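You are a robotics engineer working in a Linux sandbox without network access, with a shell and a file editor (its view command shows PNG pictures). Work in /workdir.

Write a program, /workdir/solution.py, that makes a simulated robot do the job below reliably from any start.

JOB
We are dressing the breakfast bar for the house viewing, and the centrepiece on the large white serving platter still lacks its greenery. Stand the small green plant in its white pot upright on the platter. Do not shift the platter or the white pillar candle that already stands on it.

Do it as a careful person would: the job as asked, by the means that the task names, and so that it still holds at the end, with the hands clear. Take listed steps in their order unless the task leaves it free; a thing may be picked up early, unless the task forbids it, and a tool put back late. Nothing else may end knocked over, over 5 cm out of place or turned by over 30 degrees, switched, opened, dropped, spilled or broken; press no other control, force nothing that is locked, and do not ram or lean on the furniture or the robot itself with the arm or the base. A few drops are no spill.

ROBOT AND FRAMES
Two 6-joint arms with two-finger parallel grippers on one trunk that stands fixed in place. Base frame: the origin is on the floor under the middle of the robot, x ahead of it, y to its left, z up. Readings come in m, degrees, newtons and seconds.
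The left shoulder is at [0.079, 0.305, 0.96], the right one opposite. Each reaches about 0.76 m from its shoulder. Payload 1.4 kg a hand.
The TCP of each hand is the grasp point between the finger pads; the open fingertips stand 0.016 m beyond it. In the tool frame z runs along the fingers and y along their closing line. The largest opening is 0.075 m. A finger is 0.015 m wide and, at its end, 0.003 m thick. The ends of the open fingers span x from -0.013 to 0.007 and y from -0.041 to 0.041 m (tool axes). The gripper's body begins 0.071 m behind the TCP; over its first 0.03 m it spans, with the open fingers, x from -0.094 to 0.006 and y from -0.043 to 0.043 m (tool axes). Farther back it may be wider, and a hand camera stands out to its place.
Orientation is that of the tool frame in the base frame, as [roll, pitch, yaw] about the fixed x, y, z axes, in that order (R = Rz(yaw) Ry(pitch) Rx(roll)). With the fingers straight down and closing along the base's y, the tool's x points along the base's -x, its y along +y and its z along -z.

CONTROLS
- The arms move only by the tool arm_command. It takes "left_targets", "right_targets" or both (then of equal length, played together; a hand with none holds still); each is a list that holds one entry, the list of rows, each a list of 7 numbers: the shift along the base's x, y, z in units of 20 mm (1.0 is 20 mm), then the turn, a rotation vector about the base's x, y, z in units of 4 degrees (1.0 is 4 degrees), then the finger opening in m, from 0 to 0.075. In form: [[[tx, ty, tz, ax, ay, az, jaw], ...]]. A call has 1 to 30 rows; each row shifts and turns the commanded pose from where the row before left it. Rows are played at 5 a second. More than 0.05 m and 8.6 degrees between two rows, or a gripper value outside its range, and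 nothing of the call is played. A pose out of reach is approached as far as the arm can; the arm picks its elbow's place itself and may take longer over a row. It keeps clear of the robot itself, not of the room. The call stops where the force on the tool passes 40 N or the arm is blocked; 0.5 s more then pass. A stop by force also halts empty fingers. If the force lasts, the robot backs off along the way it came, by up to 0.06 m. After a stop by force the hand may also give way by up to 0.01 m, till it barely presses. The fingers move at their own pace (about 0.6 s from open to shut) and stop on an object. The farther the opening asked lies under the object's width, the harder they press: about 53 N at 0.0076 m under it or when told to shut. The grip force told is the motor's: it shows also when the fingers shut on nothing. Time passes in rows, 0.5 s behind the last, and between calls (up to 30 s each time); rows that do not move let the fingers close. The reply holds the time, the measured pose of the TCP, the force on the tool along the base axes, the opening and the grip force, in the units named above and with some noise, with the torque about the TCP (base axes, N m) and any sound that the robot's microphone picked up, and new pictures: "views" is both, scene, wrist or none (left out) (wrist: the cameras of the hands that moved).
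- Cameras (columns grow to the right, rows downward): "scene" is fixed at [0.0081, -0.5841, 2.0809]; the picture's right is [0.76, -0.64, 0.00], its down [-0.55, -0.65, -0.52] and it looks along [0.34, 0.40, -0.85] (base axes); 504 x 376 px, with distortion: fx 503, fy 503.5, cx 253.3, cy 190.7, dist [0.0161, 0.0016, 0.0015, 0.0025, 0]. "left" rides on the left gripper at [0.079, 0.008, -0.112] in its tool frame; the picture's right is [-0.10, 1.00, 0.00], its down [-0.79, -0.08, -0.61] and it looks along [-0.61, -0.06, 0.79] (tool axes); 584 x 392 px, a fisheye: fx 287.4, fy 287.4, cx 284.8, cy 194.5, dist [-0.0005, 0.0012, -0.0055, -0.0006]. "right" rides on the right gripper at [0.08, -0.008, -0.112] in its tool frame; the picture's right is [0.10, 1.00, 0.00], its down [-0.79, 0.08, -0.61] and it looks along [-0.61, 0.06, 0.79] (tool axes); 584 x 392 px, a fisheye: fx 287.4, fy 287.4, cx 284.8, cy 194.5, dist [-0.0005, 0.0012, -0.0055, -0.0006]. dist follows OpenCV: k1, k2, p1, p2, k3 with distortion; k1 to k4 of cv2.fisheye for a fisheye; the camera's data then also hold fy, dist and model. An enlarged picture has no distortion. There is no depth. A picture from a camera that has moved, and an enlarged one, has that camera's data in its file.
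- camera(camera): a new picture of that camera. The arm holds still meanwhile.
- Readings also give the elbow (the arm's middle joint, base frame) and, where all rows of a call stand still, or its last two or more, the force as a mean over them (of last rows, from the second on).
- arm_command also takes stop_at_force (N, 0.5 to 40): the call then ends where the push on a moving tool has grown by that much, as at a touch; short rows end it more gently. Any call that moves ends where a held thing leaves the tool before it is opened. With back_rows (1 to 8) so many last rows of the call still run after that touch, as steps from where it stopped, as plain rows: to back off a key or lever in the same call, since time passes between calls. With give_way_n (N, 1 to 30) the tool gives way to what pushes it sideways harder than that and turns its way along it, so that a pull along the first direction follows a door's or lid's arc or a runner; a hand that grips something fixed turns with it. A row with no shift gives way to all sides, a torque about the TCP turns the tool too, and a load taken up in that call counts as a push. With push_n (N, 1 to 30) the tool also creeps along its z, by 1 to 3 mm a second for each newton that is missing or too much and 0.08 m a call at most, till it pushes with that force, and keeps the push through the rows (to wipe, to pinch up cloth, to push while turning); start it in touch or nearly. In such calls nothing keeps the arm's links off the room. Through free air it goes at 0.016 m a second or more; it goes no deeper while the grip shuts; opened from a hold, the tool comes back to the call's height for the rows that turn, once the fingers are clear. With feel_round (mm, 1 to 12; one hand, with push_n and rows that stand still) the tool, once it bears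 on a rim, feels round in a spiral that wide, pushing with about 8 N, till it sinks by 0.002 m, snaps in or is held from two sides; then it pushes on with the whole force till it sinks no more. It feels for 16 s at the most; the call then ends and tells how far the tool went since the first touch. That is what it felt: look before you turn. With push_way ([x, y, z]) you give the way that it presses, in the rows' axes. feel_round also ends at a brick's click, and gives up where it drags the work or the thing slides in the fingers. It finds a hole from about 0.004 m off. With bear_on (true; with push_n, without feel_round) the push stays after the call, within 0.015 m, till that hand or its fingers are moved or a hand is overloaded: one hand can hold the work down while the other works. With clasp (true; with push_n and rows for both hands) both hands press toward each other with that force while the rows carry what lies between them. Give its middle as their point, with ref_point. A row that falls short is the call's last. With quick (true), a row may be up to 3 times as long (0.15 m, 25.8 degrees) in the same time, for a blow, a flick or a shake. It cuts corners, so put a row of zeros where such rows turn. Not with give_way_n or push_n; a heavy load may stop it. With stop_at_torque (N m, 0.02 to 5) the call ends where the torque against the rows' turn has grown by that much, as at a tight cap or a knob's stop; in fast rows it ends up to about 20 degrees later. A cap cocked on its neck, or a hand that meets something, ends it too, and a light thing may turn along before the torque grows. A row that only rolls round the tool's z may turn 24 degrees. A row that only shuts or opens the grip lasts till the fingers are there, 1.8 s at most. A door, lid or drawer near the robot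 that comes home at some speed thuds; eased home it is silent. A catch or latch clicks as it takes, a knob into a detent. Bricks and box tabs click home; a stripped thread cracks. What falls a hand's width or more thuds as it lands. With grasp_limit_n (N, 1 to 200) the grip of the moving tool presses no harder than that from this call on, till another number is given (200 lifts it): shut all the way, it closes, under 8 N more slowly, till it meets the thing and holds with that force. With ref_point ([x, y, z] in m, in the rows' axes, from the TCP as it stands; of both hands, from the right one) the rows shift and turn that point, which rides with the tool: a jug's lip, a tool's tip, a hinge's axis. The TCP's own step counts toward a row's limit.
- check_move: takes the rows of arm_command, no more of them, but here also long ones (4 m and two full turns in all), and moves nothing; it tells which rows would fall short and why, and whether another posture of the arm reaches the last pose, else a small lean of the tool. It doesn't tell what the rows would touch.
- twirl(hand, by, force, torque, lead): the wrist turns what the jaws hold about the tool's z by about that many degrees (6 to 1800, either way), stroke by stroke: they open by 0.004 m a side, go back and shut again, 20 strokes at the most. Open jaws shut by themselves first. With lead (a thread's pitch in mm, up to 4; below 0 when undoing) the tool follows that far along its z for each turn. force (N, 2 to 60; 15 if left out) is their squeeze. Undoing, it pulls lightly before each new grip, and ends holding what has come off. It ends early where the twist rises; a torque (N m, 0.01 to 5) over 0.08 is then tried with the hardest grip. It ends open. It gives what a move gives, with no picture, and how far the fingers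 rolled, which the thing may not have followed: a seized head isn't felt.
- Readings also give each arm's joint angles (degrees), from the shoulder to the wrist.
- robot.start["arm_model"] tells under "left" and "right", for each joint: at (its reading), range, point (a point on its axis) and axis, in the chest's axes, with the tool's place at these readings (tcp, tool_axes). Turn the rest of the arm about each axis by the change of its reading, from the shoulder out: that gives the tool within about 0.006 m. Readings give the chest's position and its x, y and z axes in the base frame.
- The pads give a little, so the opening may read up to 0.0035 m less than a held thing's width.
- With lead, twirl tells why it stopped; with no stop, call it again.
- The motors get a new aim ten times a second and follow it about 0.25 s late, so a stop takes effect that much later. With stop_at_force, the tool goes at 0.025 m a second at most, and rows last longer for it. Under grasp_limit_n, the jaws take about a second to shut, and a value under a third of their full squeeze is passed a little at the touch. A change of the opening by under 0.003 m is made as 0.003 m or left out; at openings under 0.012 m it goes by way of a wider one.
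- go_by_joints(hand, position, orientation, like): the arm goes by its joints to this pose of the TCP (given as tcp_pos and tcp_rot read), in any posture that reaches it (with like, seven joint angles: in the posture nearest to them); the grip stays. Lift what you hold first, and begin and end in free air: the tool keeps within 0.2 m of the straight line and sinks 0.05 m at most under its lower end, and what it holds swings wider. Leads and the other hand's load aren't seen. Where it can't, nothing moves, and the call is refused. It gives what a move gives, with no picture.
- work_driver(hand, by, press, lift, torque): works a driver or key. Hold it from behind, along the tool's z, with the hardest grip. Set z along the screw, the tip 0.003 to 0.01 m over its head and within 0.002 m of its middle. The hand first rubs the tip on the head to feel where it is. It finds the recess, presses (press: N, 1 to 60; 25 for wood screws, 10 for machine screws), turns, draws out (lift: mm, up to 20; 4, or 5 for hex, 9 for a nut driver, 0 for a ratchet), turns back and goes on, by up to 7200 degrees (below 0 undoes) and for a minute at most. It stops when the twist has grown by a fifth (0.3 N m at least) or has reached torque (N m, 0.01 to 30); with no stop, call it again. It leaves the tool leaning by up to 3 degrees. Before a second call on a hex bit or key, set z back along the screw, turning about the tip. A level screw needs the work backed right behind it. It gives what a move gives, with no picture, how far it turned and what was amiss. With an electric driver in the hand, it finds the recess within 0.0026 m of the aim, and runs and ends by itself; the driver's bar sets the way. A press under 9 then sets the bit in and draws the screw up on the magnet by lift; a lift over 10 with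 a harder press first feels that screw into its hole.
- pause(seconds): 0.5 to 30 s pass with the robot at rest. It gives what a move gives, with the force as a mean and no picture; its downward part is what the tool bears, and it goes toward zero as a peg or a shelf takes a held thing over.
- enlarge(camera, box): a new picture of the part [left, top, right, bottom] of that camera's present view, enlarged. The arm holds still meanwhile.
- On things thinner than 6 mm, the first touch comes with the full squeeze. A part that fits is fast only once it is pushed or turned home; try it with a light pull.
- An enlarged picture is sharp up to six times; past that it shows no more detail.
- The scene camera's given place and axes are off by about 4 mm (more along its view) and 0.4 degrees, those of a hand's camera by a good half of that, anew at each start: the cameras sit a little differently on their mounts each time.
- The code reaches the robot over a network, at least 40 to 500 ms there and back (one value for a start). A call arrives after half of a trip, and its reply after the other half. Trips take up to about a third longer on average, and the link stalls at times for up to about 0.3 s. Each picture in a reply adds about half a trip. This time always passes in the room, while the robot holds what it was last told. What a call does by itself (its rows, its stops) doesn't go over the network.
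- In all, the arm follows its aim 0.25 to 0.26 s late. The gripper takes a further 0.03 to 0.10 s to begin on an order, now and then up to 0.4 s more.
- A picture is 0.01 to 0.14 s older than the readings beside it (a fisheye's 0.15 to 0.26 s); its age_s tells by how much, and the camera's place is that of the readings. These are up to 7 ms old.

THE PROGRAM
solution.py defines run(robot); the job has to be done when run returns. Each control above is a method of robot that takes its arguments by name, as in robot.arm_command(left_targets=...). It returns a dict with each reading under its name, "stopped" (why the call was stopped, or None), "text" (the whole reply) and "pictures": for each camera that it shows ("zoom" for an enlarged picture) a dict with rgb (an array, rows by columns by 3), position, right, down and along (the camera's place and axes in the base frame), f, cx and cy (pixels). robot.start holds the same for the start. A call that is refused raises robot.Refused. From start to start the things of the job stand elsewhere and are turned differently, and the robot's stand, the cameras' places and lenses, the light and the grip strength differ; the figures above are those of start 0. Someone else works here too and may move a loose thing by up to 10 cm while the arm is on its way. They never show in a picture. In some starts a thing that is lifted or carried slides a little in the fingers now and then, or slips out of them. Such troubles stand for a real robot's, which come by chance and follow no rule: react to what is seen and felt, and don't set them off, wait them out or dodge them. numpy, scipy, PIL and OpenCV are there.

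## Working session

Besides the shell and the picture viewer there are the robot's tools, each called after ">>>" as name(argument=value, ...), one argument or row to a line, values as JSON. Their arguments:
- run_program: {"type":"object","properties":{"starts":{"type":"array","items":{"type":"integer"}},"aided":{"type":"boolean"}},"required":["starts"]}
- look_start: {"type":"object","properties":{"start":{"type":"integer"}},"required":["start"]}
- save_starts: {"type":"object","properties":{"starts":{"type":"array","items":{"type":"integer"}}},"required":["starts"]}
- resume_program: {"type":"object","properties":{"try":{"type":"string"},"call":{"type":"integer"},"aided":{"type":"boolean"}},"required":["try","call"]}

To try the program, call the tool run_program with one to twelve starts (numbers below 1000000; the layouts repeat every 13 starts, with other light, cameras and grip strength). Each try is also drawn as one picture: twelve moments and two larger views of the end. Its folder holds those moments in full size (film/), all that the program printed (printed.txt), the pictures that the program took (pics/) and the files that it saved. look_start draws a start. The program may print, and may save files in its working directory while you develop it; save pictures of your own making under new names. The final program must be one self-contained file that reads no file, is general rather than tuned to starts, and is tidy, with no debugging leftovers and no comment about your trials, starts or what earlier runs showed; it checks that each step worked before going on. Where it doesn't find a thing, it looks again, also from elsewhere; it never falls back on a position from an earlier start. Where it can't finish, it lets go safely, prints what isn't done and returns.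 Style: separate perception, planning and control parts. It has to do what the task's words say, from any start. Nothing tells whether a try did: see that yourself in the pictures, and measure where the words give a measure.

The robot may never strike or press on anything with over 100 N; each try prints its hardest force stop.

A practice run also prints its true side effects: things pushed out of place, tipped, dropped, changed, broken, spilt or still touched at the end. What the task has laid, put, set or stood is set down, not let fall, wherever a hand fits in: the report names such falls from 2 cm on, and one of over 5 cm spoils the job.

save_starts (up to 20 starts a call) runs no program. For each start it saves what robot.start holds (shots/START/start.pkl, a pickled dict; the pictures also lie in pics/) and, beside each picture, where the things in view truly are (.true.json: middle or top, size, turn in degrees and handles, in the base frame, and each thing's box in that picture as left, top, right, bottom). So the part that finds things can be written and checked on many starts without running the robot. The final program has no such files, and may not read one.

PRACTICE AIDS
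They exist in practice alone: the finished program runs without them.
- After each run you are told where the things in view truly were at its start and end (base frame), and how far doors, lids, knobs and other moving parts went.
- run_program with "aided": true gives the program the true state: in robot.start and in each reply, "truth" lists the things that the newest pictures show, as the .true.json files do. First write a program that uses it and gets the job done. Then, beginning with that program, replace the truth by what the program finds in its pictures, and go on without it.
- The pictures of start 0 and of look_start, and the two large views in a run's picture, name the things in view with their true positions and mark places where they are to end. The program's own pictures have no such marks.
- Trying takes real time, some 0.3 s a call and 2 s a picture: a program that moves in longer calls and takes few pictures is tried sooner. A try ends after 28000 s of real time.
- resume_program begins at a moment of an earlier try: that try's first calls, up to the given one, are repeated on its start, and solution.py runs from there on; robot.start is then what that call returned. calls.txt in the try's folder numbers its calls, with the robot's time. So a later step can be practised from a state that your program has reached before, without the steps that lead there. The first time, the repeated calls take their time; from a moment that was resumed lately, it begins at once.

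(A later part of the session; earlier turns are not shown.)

```bash
cd /workdir; ls; wc -l src/*.py; cat mk.sh; cat src/a_head.py; cat src/e_job.py
```

```text
__pycache__
bak
dev
mk.sh
pics
runs
shots
solution.py
src
start0
  180 src/a_head.py
  371 src/b_perc.py
  159 src/b_perc2.py
  428 src/c_plan.py
  203 src/d_ctrl.py
  269 src/e_job.py
 1610 total
#!/bin/bash
cd /workdir; if [ -n "$1" ]; then cat src/*.py $(for n in "$@"; do echo dev/$n.py; done) > solution.py; else cat src/*.py > solution.py; fi; python3 -m py_compile solution.py
"""Stand the small pot plant upright on the serving platter, beside the candle.

The leaves are wider than the jaws open, so the pot is pinched from the side,
under the leaves, with the fingers' straight edges up.  A plant that is out of
the placing arm's reach is handed on by way of the counter, and one that has
fallen over is stood up again.

Parts: geometry, perception, planning, control, and the job itself.
Lengths are in metres and angles in degrees unless a name says otherwise.
"""
from contextlib import suppress
from dataclasses import dataclass
from itertools import product

import cv2
import numpy as np
from scipy.optimize import least_squares
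from scipy.spatial.transform import Rotation

HANDS = ("left", "right")
UP = np.array([0.0, 0.0, 1.0])
COUNTER_Z = 0.9
JAW_OPEN = 0.075

# The pot is a tapered cup with a rounded foot and a lip; heights count from its foot.
FOOT_RADIUS, FOOT_ROUNDING = 0.01784, 0.0028
WALL_RADIUS, WALL_TOP = 0.02665, 0.0563
LIP_RADIUS, LIP_TOP = 0.0286, 0.0627
TAPER = (WALL_RADIUS - FOOT_RADIUS - FOOT_ROUNDING) / (WALL_TOP - FOOT_ROUNDING)
CROWN_HEIGHT, CROWN_RADIUS = 0.089, 0.048
CROWN_PROFILE = ((0.063, 0.072, 0.078, 0.084, 0.096, 0.102, 0.11),      # heights, and the radius at each
                 (0.025, 0.038, 0.047, 0.049, 0.043, 0.034, 0.012))
PLANT_MIDDLE, PLANT_HEIGHT = 0.05, 0.11

PLATTER_RADIUS, WELL_RADIUS = 0.135, 0.079
RIM_Z, WELL_Z = COUNTER_Z + 0.024, COUNTER_Z + 0.005
CANDLE_RADIUS, CANDLE_TOP = 0.034, COUNTER_Z + 0.124
TRINKET_RADIUS, TRINKET_TOP = 0.019, COUNTER_Z + 0.017

NEAR_LOOK, FAR_LOOK = 0.105, 0.135      # how far from its hold a hand stands to look at the pot
TRAVEL_Z = CANDLE_TOP + 0.025
CARRY_HEADROOM = 0.022
GRIP_FORCE = 35.0


# ================================================================= geometry

def unit(v):
    return v / np.maximum(np.linalg.norm(v, axis=-1, keepdims=True), 1e-12)


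def dot(a, b):
    return (a * b).sum(-1)


def wrap(radians):
    return (radians + np.pi) % (2 * np.pi) - np.pi


def turn(rotation_vector):
    return Rotation.from_rotvec(rotation_vector).as_matrix()


def turn_between(start, end):
    """Rotation vector that takes one orientation to another."""
    return Rotation.from_matrix(end @ start.T).as_rotvec()


def level(heading):
    """Horizontal unit vector(s) along a compass heading."""
    a = np.radians(heading)
    return np.stack([np.cos(a), np.sin(a), 0 * a], -1)


def heading_of(v):
    return np.degrees(np.arctan2(v[..., 1], v[..., 0]))


def flat_distance(a, b):
    return np.hypot(a[..., 0] - b[..., 0], a[..., 1] - b[..., 1])


def at_height(point, z):
    return np.array([point[0], point[1], z])


def grid(reach, step):
    """Square grid of 2-D offsets."""
    ticks = np.arange(-round(reach / step), round(reach / step) + 1) * step
    return np.stack(np.meshgrid(ticks, ticks), -1).reshape(-1, 2)


@dataclass
class Pose:
    """Place and axes of a tool; both may carry leading batch dimensions."""
    p: np.ndarray
    R: np.ndarray

    def __getitem__(self, index):
        return Pose(self.p[index], self.R[index])

    def __matmul__(self, other):
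        return Pose(self.p + (self.R @ other.p[..., None])[..., 0], self.R @ other.R)

    def inverse(self):
        return Pose(-self.p @ self.R, self.R.T)

    def points(self, local):
        return self.p[..., None, :] + local @ np.swapaxes(self.R, -1, -2)

    def shifted(self, shift):
        return Pose(self.p + shift, self.R)

    def turned(self, rotation_vector, pivot):
        Q = turn(rotation_vector)
        return Pose(pivot + Q @ (self.p - pivot), Q @ self.R)

    def towards(self, other, share):
        return Pose(self.p + share * (other.p - self.p),
                    turn(share * turn_between(self.R, other.R)) @ self.R)

    def gap_to(self, other):
        """Distance and angle to another pose."""
        return (np.linalg.norm(other.p - self.p),
                np.degrees(np.linalg.norm(turn_between(self.R, other.R))))


class Kinematics:
    """Forward and closed-form inverse kinematics of one arm (joints in radians)."""

    def __init__(self, start, hand):
        model, used = start["arm_model"][hand], [0, 1, 3, 4, 5, 6]
        chest = np.array(start["chest position"])
        self.rest = np.radians(model["at"])[used]
        self.limits = np.radians(model["range"])[used]
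        self.pivots = np.array(model["point"])[used] + chest
        self.axes = unit(np.array(model["axis"])[used])
        self.tool = Pose(np.array(model["tcp"]) + chest,
                         Rotation.from_matrix(np.array(model["tool_axes"]).T).as_matrix())
        pivots, axes, fingers = self.pivots, self.axes, self.tool.R[:, 2]
        self.root = pivots[0]
        meet = np.linalg.lstsq(np.stack([axes[4], -axes[5]], 1), pivots[5] - pivots[4], rcond=None)[0]
        wrist = pivots[4] + meet[0] * axes[4]
        self.wrist_to_tool = self.tool.R.T @ (self.tool.p - wrist)
        outward = np.cross(axes[1], UP)
        chain = [(P - self.root) @ outward + 1j * P[2] for P in (*pivots[1:4], wrist)]
        self.shoulder, self.links = chain[0], np.abs(np.diff(chain))
        self.signs = np.sign([axes[0][2], -1, -1, -1, axes[4] @ np.cross(fingers, axes[1]), axes[5] @ fingers])
        self.rest_angles = self._angles(self.tool)[0]

    def _angles(self, pose):
        """Geometric joint angles, and how much stretch the elbow has left."""
        wrist = self.wrist(pose)
        out = (wrist - self.root) * [1, 1, 0]
        across = np.cross(UP, unit(out))
        y, z = pose.R[..., 1], pose.R[..., 2]
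        link = np.angle(dot(z, unit(out)) + 1j * z[..., 2])
        upper, fore, last = self.links
        span = np.linalg.norm(out, axis=-1) + 1j * wrist[..., 2] - last * np.exp(1j * link) - self.shoulder
        bend = np.arccos(np.clip((np.abs(span) ** 2 - upper ** 2 - fore ** 2) / (2 * upper * fore), -1, 1))
        lift = np.angle(span) + np.arctan2(fore * np.sin(bend), upper + fore * np.cos(bend))
        y0 = unit(across - dot(across, z)[..., None] * z)
        angles = [np.arctan2(out[..., 1], out[..., 0]), lift, -bend, link - lift + bend,
                  np.arcsin(np.clip(dot(z, across), -1, 1)), np.arctan2(dot(np.cross(y0, y), z), dot(y0, y))]
        return np.stack(angles, -1), upper + fore - np.abs(span)

    def wrist(self, pose):
        return pose.p - pose.R @ self.wrist_to_tool

    def solve(self, pose):
        angles, stretch = self._angles(pose)
        q = self.rest + self.signs * wrap(angles - self.rest_angles)
        q[..., 5] = wrap(q[..., 5])
        return q, stretch

    def pose(self, q):
        R, t = np.eye(3), np.zeros(3)
        for pivot, Q in zip(self.pivots, turn(self.axes * (q - self.rest)[:, None])):
            t, R = t + R @ (pivot - Q @ pivot), R @ Q
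        return Pose(R @ self.tool.p + t, R @ self.tool.R)


# ================================================================== the job

class CannotFinish(Exception):
    """There is no way left to do the job."""


class Job:
    """Finds the things, then carries the plant, stage by stage, until it is seen standing on the platter."""

    MOST_ATTEMPTS = 24
    MOST_LEGS = 30

    def __init__(self, robot):
        self.arms = [Arm(robot, hand) for hand in HANDS]
        self.cameras = Cameras(robot, self.arms)
        self.surface = self.planner = None
        self.last_place = None      # where the plant was last known to be
        self.misreadings = []       # sightings that a closer look did not bear out
        self.failed_picks = []
        self.engaged = None         # the move of a hand that has its fingers at the plant
        self.load = None

    def do(self):
        for _ in range(self.MOST_ATTEMPTS):
            try:
                if self.carry_on(self.find_plant() if self.planner else self.survey()):
                    return
            except Setback as setback:
                print(f"Trying again: {setback}.")
                self.withdraw()
                for arm in self.arms:
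                    arm.doubt_anew()
        raise CannotFinish("the plant could not be brought there")

    def survey(self):
        """Clear the view, find everything on the counter and plan for it; returns the plant."""
        for arm in self.arms:
            arm.follow([arm.raised, arm.home])
        self.surface = Surface(*self.find_platter())
        plant = self.find_plant()
        self.surface.trinkets = find_trinkets(self.cameras.picture("scene"), plant)
        self.planner = Planner(self.arms, self.surface)
        return plant

    def carry_on(self, plant):
        """Bring the plant one stage on; tells whether it then stands on the platter."""
        if not self.surface.is_served(plant):
            if self.draw_nearer(plant):
                return False
            self.take_up(plant)
            plant = self.put_down()
        return self.surface.is_served(plant) and self.confirm(plant)

    def confirm(self, plant):
        """Is the plant seen standing there from above, and also by the fixed camera once the hands are clear?"""
        arm = min(self.arms, key=lambda arm: flat_distance(arm.pose.p, plant.foot))
        self.travel(arm, lookout(arm, plant.foot))
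        self.check_platter(arm)
        if not self.cameras.shows_standing(arm.hand, plant):
            return False
        self.park()
        return self.cameras.shows_standing("scene", plant)

    # ---- searching

    def viewpoints(self):
        """The cameras to search with, one after another; the arms move in between to give new views."""
        yield "scene"
        if any(arm.is_out for arm in self.arms):
            self.park()
            yield "scene"
        looks = [(arm, place) for arm in self.arms for place in patrol(arm)]
        if (hint := self.last_place) is not None:
            nearest_first = sorted(self.arms, key=lambda arm: flat_distance(arm.kinematics.root, hint))
            looks = [(arm, hint) for arm in nearest_first] + looks
        for arm, place in looks:
            self.travel(arm, lookout(arm, place))
            if self.surface:
                self.cameras.recheck_platter(arm, self.surface.platter)
            yield arm.hand

    def find_platter(self):
        for camera in self.viewpoints():
            if found := self.cameras.search_platter(camera):
                return found
        raise CannotFinish("the platter with the candle was not found")

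    def unlikeliness(self, plant):
        """What speaks against a sighting: being far from the last known place, or like an earlier misreading."""
        far = 0.0 if self.last_place is None else max(flat_distance(plant.middle, self.last_place) - 0.13, 0.0)
        alike = [flat_distance(plant.middle, wrong.middle) < 0.015 and plant.axis @ wrong.axis > 0.95
                 for wrong in self.misreadings]
        return far + 0.15 * sum(alike)

    def find_plant(self):
        best = None
        for camera in self.viewpoints():
            sighting = self.cameras.search_plant(camera, self.surface.floor, self.unlikeliness)
            if sighting and (sighting.sure or best is None or sighting.score > best.score):
                best = sighting
                if self.last_place is None or flat_distance(best.thing.middle, self.last_place) < 0.13:
                    self.last_place = best.thing.middle
                if best.sure:
                    break
        if best is None:
            raise CannotFinish("the plant was not found")
        return best.thing

    def check_platter(self, arm):
        """Line the hand up with the platter's rim; if that is not where it was, look for the platter again."""
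        if flat_distance(arm.pose.p, self.surface.platter.top) > 0.17:
            return
        if not self.cameras.recheck_platter(arm, self.surface.platter):
            found = self.cameras.search_platter("scene")
            if found and flat_distance(found[0].top, self.surface.platter.top) > 0.02:
                self.surface.platter, self.surface.candle = found
                self.planner = Planner(self.arms, self.surface)

    # ---- moving the empty hands

    def travel(self, arm, goal, opening=JAW_OPEN):
        """Take one empty hand to a pose over the counter; the other one makes room first."""
        self.park(but=arm)
        arm.jaw = opening
        arm.follow(travel_route(arm, goal))

    def park(self, but=None):
        for arm in self.arms:
            if arm is not but and arm.is_out:
                arm.return_home()

    def withdraw(self):
        """After a setback: let go and clear the counter, as far as that can be done."""
        for step in (self.let_go, self.park):
            with suppress(Setback):
                step()

    def let_go(self):
        """Lower what is still carried, and back the fingers away from the plant.

        They open wide only when they are out from under the leaves, which they would otherwise push over.
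        """
        if not self.engaged:
            return
        arm, axis, load = self.engaged.arm, self.engaged.plant.axis, self.load
        self.engaged = self.load = None
        if load:
            self.last_place = arm.pose.p
        if load and arm.holds_pot:
            axis = held_plant(arm.pose, load.grip).axis
            headroom = self.planner.headroom(arm.pose, load.grip, self.surface.things)
            if headroom > 0.004:
                with suppress(Setback):
                    arm.follow([arm.pose.shifted(-headroom * UP)], step=0.005)
            arm.set_jaw(arm.gap + 0.007)
        elif arm.jaw < JAW_OPEN:
            arm.set_jaw(JAW_OPEN)
        way = self.planner.way_in(Move(arm, arm.pose, Plant(arm.pose.p, axis), 0.0))[::-1]
        arm.follow(way[:4], step=0.003)
        arm.set_jaw(JAW_OPEN)
        arm.follow(way[4:], step=0.01)

    # ---- taking the plant up

    def draw_nearer(self, plant):
        """Rake in a plant that offers no firm hold where it is, or that picks keep failing at; tells if it did."""
        move = self.planner.pick(plant, self.failed_picks)
        if move and move.is_firm and len(self.failed_picks) < 3:
            return False
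        rake = self.planner.rake(plant)
        if rake is None:
            return False
        arm, self.failed_picks, self.misreadings = rake.arm, [], []
        self.travel(arm, arm.nearest(rake.hook.shifted(0.035 * UP)), opening=0.035)
        self.last_place = plant.middle + rake.pull
        arm.follow([rake.hook, rake.hook.shifted(rake.pull)], step=0.007)
        self.park()
        return True

    def line_up(self, plant):
        """Bring a hand before the plant, and refine the hold until it has been checked from close by."""
        move, looked, earlier_failures = None, None, list(self.failed_picks)
        for _ in range(6):
            move = self.planner.pick(plant, earlier_failures, move)
            if move is None:
                self.misreadings.append(plant)
                raise Setback("the plant seems to be out of reach")
            self.failed_picks = [*earlier_failures, move]     # until it has succeeded
            arm = move.arm
            distance, angle = arm.pose.gap_to(move.near_look)
            if looked is arm and distance < 0.02 and angle < 12:
                return move
            if looked is arm and distance < 0.09 and angle < 25:
                arm.follow([move.near_look], step=0.015)
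            else:
                self.travel(arm, move.far_look)
            if flat_distance(plant.middle, self.surface.platter.top) < PLATTER_RADIUS + 0.03:
                self.cameras.recheck_platter(arm, self.surface.platter)
            seen = self.cameras.recheck_plant(arm, plant, 0.003 if looked is arm else 0.006)
            if seen is None:
                self.misreadings += [] if looked else [plant]
                raise Setback("the plant is not where it was seen")
            plant, looked, self.last_place = seen, arm, seen.middle
        raise Setback("no steady hold was found")

    def take_up(self, plant):
        """Reach in under the leaves and pinch the pot."""
        move = self.line_up(plant)
        arm, way = move.arm, self.planner.way_in(move)
        self.engaged = move
        arm.follow(way[:-4], step=0.012)
        view = self.cameras.picture(arm.hand)
        crown = sight_crown(view, move.plant)
        in_view = view.shows(view.pixel(move.plant.at(CROWN_HEIGHT)), margin=40)
        behind_pot = (view.eye - move.plant.foot) @ move.plant.axis < LIP_TOP
        if in_view and (crown is None or np.linalg.norm(crown.offset) > (0.045 if behind_pot else 0.025)):
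            raise Setback("the plant has moved")
        arm.follow(way[-4:], step=0.007)
        arm.settle(move.hold)
        arm.set_jaw(0.0, grasp_limit_n=GRIP_FORCE)
        if not arm.holds_pot:
            raise Setback("the fingers missed the pot")
        self.load = Load(move, crown, self.cameras.picture(arm.hand))
        self.failed_picks, self.misreadings = [], []

    # ---- putting it down

    def check_load(self):
        """Make sure that the pot is still held, and see how; returns the grip."""
        arm = self.load.arm
        if not arm.holds_pot:
            raise Setback("the pot has slipped out")
        self.load.update(self.cameras.picture(arm.hand))
        return self.load.grip

    def put_down(self):
        """Carry the plant in short legs to the best place for the way it is held, and set it down there."""
        arm, grip, move = self.load.arm, self.load.grip, None
        for _ in range(self.MOST_LEGS):
            move = self.planner.put(arm, grip, self.load.is_firm, move)
            if move is None:
                raise Setback("the plant cannot be set down as it is held")
            way = self.planner.carry_route(arm, grip, move.hold)
            arrived = flat_distance(arm.pose.p, move.hold.p) < 0.015 and arm.pose.gap_to(move.hold)[1] < 10
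            if arrived:
                arm.follow([move.hold.shifted(0.008 * UP)], step=0.008)
                arm.follow([move.hold.shifted(-0.004 * UP)], step=0.004)
            elif self.planner.headroom(arm.pose, grip, ()) < CARRY_HEADROOM / 2:
                arm.follow(way[:1], step=0.008)
            else:
                arm.follow(way[:min(8, len(way) - 3)] if len(way) > 6 else way, step=0.015)
                self.check_platter(arm)
            before, grip = grip, self.check_load()
            if arrived and before.gap_to(grip)[1] < 12:
                self.let_go()
                return move.plant
        raise Setback("the carry did not come to an end")


def run(robot):
    job = Job(robot)
    try:
        job.do()
        print("Done: the plant stands on the platter.")
    except (CannotFinish, Setback) as reason:
        print(f"Not done: the plant does not stand on the platter, because {reason}.")
        job.withdraw()
```

```bash
cd /workdir; cat src/b_perc.py
```

```text
# =============================================================== perception

class View:
    """One picture with its camera: projection, rays and colour measures."""

    def __init__(self, picture, doubt=None):
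        self.rgb = np.asarray(picture["rgb"])
        self.size = np.array(self.rgb.shape[1::-1])
        self.eye = np.array(picture["position"], float)
        self.axes = np.array([picture["right"], picture["down"], picture["along"]], float)
        self.focal = np.array([picture["f"], picture.get("fy", picture["f"])], float)
        self.centre = np.array([picture["cx"], picture["cy"]], float)
        self.fisheye = picture.get("model") == "fisheye"
        self.dist = picture.get("dist")
        self._doubt = doubt
        self._tones = {}
        self._leaves = None

    def doubt(self, point):
        """Columns of twists about `point`: one standard deviation each of the camera's unknown error."""
        if self._doubt is None:     # the fixed camera sets the frame; only its distance is left open
            return np.concatenate([0.012 * unit(point - self.eye), np.zeros(3)])[:, None]
        shift, spin = self._doubt[:3], self._doubt[3:]
        return np.vstack([shift + np.cross(spin.T, point).T, spin])

    def _distort(self, xy):
        if self.dist is None:
            return xy
        k, r2 = self.dist, dot(xy, xy)[..., None]
        if self.fisheye:
            return xy * (1 + r2 * (k[0] + r2 * (k[1] + r2 * (k[2] + r2 * k[3]))))
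        r2 = np.minimum(r2, 4.0)
        skew = np.array([k[3], k[2]])
        return xy * (1 + r2 * (k[0] + r2 * (k[1] + r2 * k[4])) + 2 * (xy @ skew)[..., None]) + r2 * skew

    def pixel(self, points):
        d = (points - self.eye) @ self.axes.T
        if self.fisheye:
            off = np.linalg.norm(d[..., :2], axis=-1, keepdims=True) + 1e-12
            xy = d[..., :2] / off * np.minimum(np.arctan2(off, d[..., 2:]), 1.6)
        else:
            xy = d[..., :2] / np.maximum(d[..., 2:], 1e-3)
        return self.centre + self.focal * self._distort(xy)

    def ray(self, uv):
        xy = seen = (np.asarray(uv, float) - self.centre) / self.focal
        for _ in range(4):
            xy = xy + seen - self._distort(xy)
        angle = np.linalg.norm(xy, axis=-1, keepdims=True)
        if self.fisheye:
            return np.concatenate([np.sin(angle) * unit(xy), np.cos(angle)], -1) @ self.axes
        return unit(np.concatenate([xy, np.ones_like(angle)], -1)) @ self.axes

    def on_level(self, uv, z):
        """Where the rays through these pixels meet a horizontal plane."""
        d = self.ray(uv)
        return self.eye + d * (z - self.eye[2]) / np.minimum(d[..., 2:], -1e-3)

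    def scale(self, point):
        """Pixels per metre at a point."""
        side = unit(np.cross(point - self.eye, self.axes[1])) * 1e-3
        return np.linalg.norm(self.pixel(point + side) - self.pixel(point)) * 1e3

    def shows(self, uv, margin=2):
        return ((uv >= margin) & (uv <= self.size - 1 - margin)).all(-1)

    def tones(self, blur):
        """Log brightness and two colour contrasts; their steps do not depend on the light."""
        blur = round(max(blur, 0.7), 1)
        if blur not in self._tones:
            c = np.log(cv2.GaussianBlur(self.rgb.astype(np.float32), (0, 0), blur) + 12)
            self._tones[blur] = np.dstack([c.mean(2), 2 * (c[..., 2] - c[..., 0]), 2 * (c[..., 1] - c[..., 0])])
        return self._tones[blur]

    def leaves(self):
        """Mask of leaf-green pixels."""
        if self._leaves is None:
            c = np.log(cv2.GaussianBlur(self.rgb.astype(np.float32), (0, 0), 0.8) + 4)
            over_red, over_blue = c[..., 1] - c[..., 0], c[..., 1] - c[..., 2]
            self._leaves = ((over_red > 0.14) & (over_blue > 0.12) & (over_red + over_blue > 0.4)).astype(np.float32)
        return self._leaves


def sample(image, uv):
    """Bilinear look-up at an array of pixel positions."""
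    flat = uv.reshape(-1, 2).astype(np.float32)
    rows = np.resize(flat, (-(-len(flat) // 1024), 1024, 2))
    values = cv2.remap(image, rows, None, cv2.INTER_LINEAR, borderMode=cv2.BORDER_REPLICATE)
    return values.reshape(-1, *image.shape[2:])[:len(flat)].reshape(*uv.shape[:-1], *image.shape[2:])


def edge_frames(view, points, ahead):
    """Pixels of outline points, with the outline's direction and normal in the picture."""
    uv = view.pixel(points)
    along = unit(view.pixel(ahead) - uv)
    return uv, along, np.stack([along[..., 1], -along[..., 0]], -1)


def edge_strength(tones, uv, along, normal, reach):
    """From 0 to 1: how clearly an edge runs through each pixel in the expected direction."""
    across, lengthwise = (np.linalg.norm(sample(tones, uv + reach * d) - sample(tones, uv - reach * d), axis=-1)
                          for d in (normal, along))
    step = np.maximum(across - lengthwise, 0)
    return step / (step + 0.15)


def snap_to_edges(view, points, ahead, reach):
    """The strongest edge within `reach` pixels of each outline point: pixels, normals, weights."""
    uv, along, normal = edge_frames(view, points, ahead)
    offsets = np.arange(-reach - 0.5, reach + 0.51, 0.25)
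    lines = uv[:, None] + offsets[:, None] * normal[:, None]
    profile = sum(sample(view.tones(0.9), lines + k * along[:, None]) for k in (-1.5, 0, 1.5)) / 3
    slope, offsets = np.linalg.norm(profile[:, 4:] - profile[:, :-4], axis=-1), offsets[2:-2]
    best = (slope * np.exp(-0.5 * (offsets / (0.7 * reach)) ** 2)).argmax(1)
    slope = slope[np.arange(len(best)), best]
    leafy = sample(view.leaves(), lines).mean(1) > 0.15
    return uv + offsets[best, None] * normal, normal, slope / (slope + 0.04) * view.shows(uv) * ~leafy


def fit_edges(view, outline, pivot, spread, rough, reaches):
    """Move an outline onto the picture's edges, from a rough match: a shift, and a roll about the line of sight.

    The outline may shift and turn about `pivot` by `spread @ draw`, where `draw` is a priori
    standard normal.  Returns the draw, its covariance, and the share of the unhidden points that match.
    """
    scale = view.scale(pivot)
    noise = 1.0 + 6e-4 * scale

    def placed(draw):
        twist = spread @ draw
        Q = turn(twist[3:])
        eye = pivot + (view.eye - pivot - twist[:3]) @ Q
        return [pivot + twist[:3] + (P - pivot) @ Q.T for P in outline(eye)]

    def misses(draw):
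        return dot(view.pixel(placed(draw)[0]) - found, normal)

    def residuals(draw):
        miss = misses(draw) / noise
        return np.concatenate([weight * np.sign(miss) * np.sqrt(np.log1p((3 * miss) ** 2)) / 3, draw])

    draw = np.linalg.pinv(np.vstack([spread[:3], unit(pivot - view.eye) @ spread[3:]])) @ rough
    for reach in reaches:
        found, normal, weight = snap_to_edges(view, *placed(draw), max(2.0, reach * scale))
        fit = least_squares(residuals, draw, max_nfev=12)
        draw = fit.x
    matched = (np.abs(misses(draw)) < 0.6 * noise) & (weight > 0.35)
    return draw, np.linalg.inv(fit.jac.T @ fit.jac), matched.sum() / max((weight > 0).sum(), len(weight) / 3)


def wall_radius(height):
    return FOOT_RADIUS + FOOT_ROUNDING + TAPER * (height - FOOT_ROUNDING)


def plant_points(bushiness):
    """Points on an upright plant's outside, with the leaves reaching out by this share of their mean."""
    pot = [(0.0, FOOT_RADIUS), *((z, wall_radius(z)) for z in (FOOT_ROUNDING, 0.015, 0.03)), (WALL_TOP, LIP_RADIUS)]
    crown = [(z, bushiness * radius) for z, radius in zip(*CROWN_PROFILE)]
    return np.vstack([radius * level(np.arange(0, 360, 30)) + z * UP for z, radius in pot + crown[2:]])


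@dataclass
class Plant:
    """The middle of the pot's foot, and the unit axis from there to the leaves."""
    foot: np.ndarray
    axis: np.ndarray

    BODY_POINTS = 52        # the outline's first points lie on the wall and foot, the rest on the lip

    def at(self, height):
        return self.foot + height * self.axis

    @property
    def tilt(self):
        return np.degrees(np.arccos(np.clip(self.axis[2], -1, 1)))

    @property
    def middle(self):
        return self.at(PLANT_MIDDLE)

    @property
    def frame(self):
        sideways = unit(np.cross(UP, self.axis) if 3 < self.tilt < 177 else np.cross(self.axis, [1.0, 0, 0]))
        return Pose(self.foot, np.stack([np.cross(sideways, self.axis), sideways, self.axis], -1))

    @classmethod
    def resting(cls, middle, leans, floor_at):
        """The plant let down onto the floor under `middle`, with the lean (tilt, heading) that takes it lowest."""
        frames = Rotation.from_euler("yz", leans, degrees=True).as_matrix()
        points = Pose(at_height(middle, 0.0), frames).points(plant_points(0.9) - PLANT_MIDDLE * UP)
        heights = (floor_at(points) - points[..., 2]).max(1)
        axis = frames[heights.argmin(), :, 2]
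        return cls(at_height(middle, heights.min()) - PLANT_MIDDLE * axis, axis)

    def rings(self, eye):
        """A maker of points around the axis (angle 0 faces the eye), and the angle of the wall's silhouette."""
        height = (eye - self.foot) @ self.axis
        out = eye - self.at(height)
        near, side = unit(out), np.cross(self.axis, unit(out))

        def ring(radius, z, angle):
            radius, z, angle = (v[:, None] for v in np.broadcast_arrays(radius, z, angle))
            return self.foot + radius * (np.cos(angle) * near + np.sin(angle) * side) + z * self.axis

        return ring, np.arccos(np.clip(wall_radius(height) / max(np.linalg.norm(out), 1e-6), -0.95, 0.95))

    def outline(self, eye):
        """Points on the pot's visible edges, and for each a point a little farther along the edge."""
        ring, grazing = self.rings(eye)
        z, sweep = np.linspace(0.006, 0.052, 16), np.linspace(-0.85, 0.85, 20)
        points = [ring(wall_radius(z), z, side * grazing) for side in (-1, 1)]
        ahead = [ring(wall_radius(z + 1e-3), z + 1e-3, side * grazing) for side in (-1, 1)]
        from_below = (eye - self.foot) @ self.axis < 0
        arc = np.pi - sweep * (np.pi - grazing) if from_below else sweep * grazing
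        core = ring(FOOT_RADIUS, FOOT_ROUNDING, arc)
        step = ring(FOOT_RADIUS, FOOT_ROUNDING, arc + 0.05) - core
        outward = unit(np.cross(step, eye - core))
        outward *= -np.sign(dot(outward, self.at(0.03) - core))[:, None]
        points.append(core + FOOT_ROUNDING * outward)
        ahead.append(points[-1] + step)
        rim = LIP_RADIUS if (eye - self.foot) @ self.axis < LIP_TOP else LIP_RADIUS - 0.0018
        for radius, z in ((LIP_RADIUS, WALL_TOP), (rim, LIP_TOP)):
            points.append(ring(radius, z, 1.5 * sweep[::2]))
            ahead.append(ring(radius, z, 1.5 * sweep[::2] + 0.05))
        return np.vstack(points), np.vstack(ahead)

    def screens(self, points, eye):
        """For each point: does the dense core of the crown lie between it and the eye?"""
        rays, crown = unit(eye - points), self.at(CROWN_HEIGHT) - points
        return (dot(rays, crown) > 0) & (np.linalg.norm(np.cross(rays, crown), axis=-1) < LIP_RADIUS)

    def patches(self, eye):
        """Points that should show bare pot, and points that should show leaves."""
        ring, grazing = self.rings(eye)
        z, angle = (v.ravel() for v in np.meshgrid([0.005, 0.015, 0.025], [-0.6, 0.0, 0.6]))
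        around = np.linspace(0, 2 * np.pi, 12, endpoint=False)
        return ring(wall_radius(z), z, angle * grazing), ring(0.6 * CROWN_RADIUS, CROWN_HEIGHT, around)


def match_plant(view, plant, reach, step=0.002, depths=(0.0,), rolls=(0.0,)):
    """Slide a plant across the line of sight to where it matches best: the score, and the shift and roll."""
    sight = unit(plant.at(0.03) - view.eye)
    side = unit(np.cross(sight, view.axes[1]))
    shifts = grid(reach, step) @ np.array([side, np.cross(sight, side)])
    pixels = step * view.scale(plant.foot)
    tones, leaves, gap = view.tones(0.5 * pixels), view.leaves(), max(1.2, pixels)
    best = (-np.inf, None)
    for depth, roll in product(depths, np.radians(rolls)):
        trial = Plant(plant.foot + depth * sight, turn(roll * sight) @ plant.axis)
        points, ahead = trial.outline(view.eye)
        _, along, normal = edge_frames(view, points, ahead)
        uv, bare, crown = (view.pixel(P + shifts[:, None]) for P in (points, *trial.patches(view.eye)))
        inside = uv + (gap + 1) * unit(view.pixel(trial.at(0.035)) - view.pixel(points))
        hidden = np.maximum(sample(leaves, inside), ~view.shows(uv) | trial.screens(points, view.eye))
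        strength = edge_strength(tones, uv, along, normal, gap) * (1 - hidden) + 0.2 * hidden
        greenness = np.where(view.shows(crown), sample(leaves, crown), 0.7).mean(1)
        score = (strength[:, :Plant.BODY_POINTS].mean(1) + 0.25 * strength[:, Plant.BODY_POINTS:].mean(1)
                 + 0.25 * (greenness - 1) - 0.2 * sample(leaves, bare).mean(1))
        if score.max() > best[0]:
            best = (score.max(), np.append(shifts[score.argmax()] + depth * sight, roll))
    return best


def ways_to_rest():
    """Standing, on its side or on its leaves: for each way, the leans (tilt, heading) that a plant may have."""
    standing = [(tilt, heading) for tilt in (0, 6, 12, 18) for heading in range(0, 360, 30)]
    lying = [[(tilt, heading) for tilt in range(52, 112, 2)] for heading in range(0, 360, 15)]
    return [standing, *lying, [(180, 0)], *([(162, heading)] for heading in range(0, 360, 60))]


def resting_leeway(plant, slack):
    """How far a resting plant may shift and turn from an estimate (columns of twists)."""
    if plant.tilt < 3:
        return np.diag([slack, slack, 0.0005, 0.003, 0.003, 0.003])
    if plant.tilt > 30 and plant.foot[2] < COUNTER_Z + 0.022:
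        return np.diag([1.5 * slack, 1.5 * slack, 0.001, 0.06, 0.06, 0.3])
    if plant.tilt < 120:
        return np.diag([1.5 * slack, 1.5 * slack, 0.003, 0.1, 0.1, 0.3])
    return np.diag([1.5 * slack, 1.5 * slack, 0.004, 0.2, 0.2, 0.2])


def find_crowns(view):
    """Rays to the leaf-green patches that could be the small plant on the counter, likeliest first."""
    solid = cv2.morphologyEx(view.leaves().astype(np.uint8), cv2.MORPH_CLOSE, np.ones((5, 5)))
    count, _, stats, middles = cv2.connectedComponentsWithStats(solid)
    crowns = []
    for area, middle in zip(stats[1:count, cv2.CC_STAT_AREA], middles[1:count]):
        place = view.on_level(middle, COUNTER_Z + 0.065)
        size = area / (np.pi * (0.04 * view.scale(place)) ** 2)
        if 0.2 < size < 2.5 and 0.2 < place[0] < 0.85 and abs(place[1]) < 0.65:
            crowns.append((abs(np.log(size)), middle))
    return [middle for _, middle in sorted(crowns, key=lambda crown: crown[0])]


def resting_guesses(view, crown, floor_at):
    """The plant in each way of resting, with its leaves on the given pixel."""
    guesses = []
    for leans in ways_to_rest():
        plant = Plant.resting(view.on_level(crown, COUNTER_Z + 0.06), leans, floor_at)
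        for _ in range(3):
            leaves = plant.at(CROWN_HEIGHT)
            plant = Plant.resting(plant.middle + view.on_level(crown, leaves[2]) - leaves, leans, floor_at)
        guesses.append(plant)
    return guesses


def swung_guesses(plant):
    """The plant as estimated and, unless it stands, swung a little about its middle."""
    swings = [0.0] if plant.tilt < 30 else [0.0, -12.0, 12.0, -24.0, 24.0]
    axes = turn(np.radians(swings)[:, None] * UP) @ plant.axis
    return [Plant(plant.middle - PLANT_MIDDLE * axis, axis) for axis in axes]


@dataclass
class Crown:
    """How the leaves appear in a picture, compared with where a plant's crown should be."""
    offset: np.ndarray      # from the expected middle to the one that is seen
    width: float            # extent across the picture, as a share of a full crown's
    height: float           # the same down the picture


def sight_crown(view, plant):
    """The leaves at or near this plant's crown, or None."""
    middle = plant.at(CROWN_HEIGHT)
    pixel, radius = view.pixel(middle), CROWN_RADIUS * view.scale(middle)
    kernel = cv2.getStructuringElement(cv2.MORPH_ELLIPSE, (2 * int(radius / 8) + 3,) * 2)
    solid = cv2.morphologyEx(view.leaves().astype(np.uint8), cv2.MORPH_CLOSE, kernel)
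    solid = cv2.morphologyEx(solid, cv2.MORPH_OPEN, kernel)
    outlines = [outline for outline in cv2.findContours(solid, cv2.RETR_EXTERNAL, cv2.CHAIN_APPROX_SIMPLE)[0]
                if cv2.pointPolygonTest(outline, tuple(map(float, pixel)), True) > -0.5 * radius]
    moments = max(map(cv2.moments, outlines), key=lambda m: m["m00"], default=None)
    if moments is None or moments["m00"] < 0.08 * np.pi * radius ** 2:
        return None
    ray = view.ray(np.array([moments["m10"], moments["m01"]]) / moments["m00"])
    across = plant.axis if abs(ray @ plant.axis) > 0.7 else ray
    return Crown(view.eye + ray * ((middle - view.eye) @ across) / (ray @ across) - middle,
                 *(2 * np.sqrt(moments[spread] / moments["m00"]) / radius for spread in ("mu20", "mu02")))


@dataclass
class Sighting:
    """A fitted thing, how well it matched, and what the fit says about the camera's error."""
    thing: object
    score: float
    matched: float
    camera_draw: np.ndarray
    camera_covariance: np.ndarray

    @property
    def sure(self):
        return self.score >= 0.42 and self.matched >= 0.6


def sight_plant(view, guesses, reach, slack=0.03, **search):
    """Match each guess roughly, fit the best few closely, and keep the best of those."""
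    rough = sorted(((*match_plant(view, guess, reach, **search), guess) for guess in guesses),
                   key=lambda trial: -trial[0])
    sightings = []
    for score, match, guess in rough[:3]:
        if score < rough[0][0] - 0.15:
            break
        leeway = resting_leeway(guess, slack)
        spread = np.hstack([leeway, -view.doubt(guess.foot)])
        draw, covariance, matched = fit_edges(view, guess.outline, guess.foot, spread, match, (0.004, 0.002, 0.0012))
        seen, actual = (Plant(guess.foot + twist[:3], turn(twist[3:]) @ guess.axis)
                        for twist in (spread @ draw, leeway @ draw[:6]))
        score = match_plant(view, seen, 0.0, step=0.001)[0] - 0.004 * draw @ draw
        sightings.append(Sighting(actual, score, matched, draw[6:], covariance[6:, 6:]))
    return max(sightings, key=lambda sighting: sighting.score)
```

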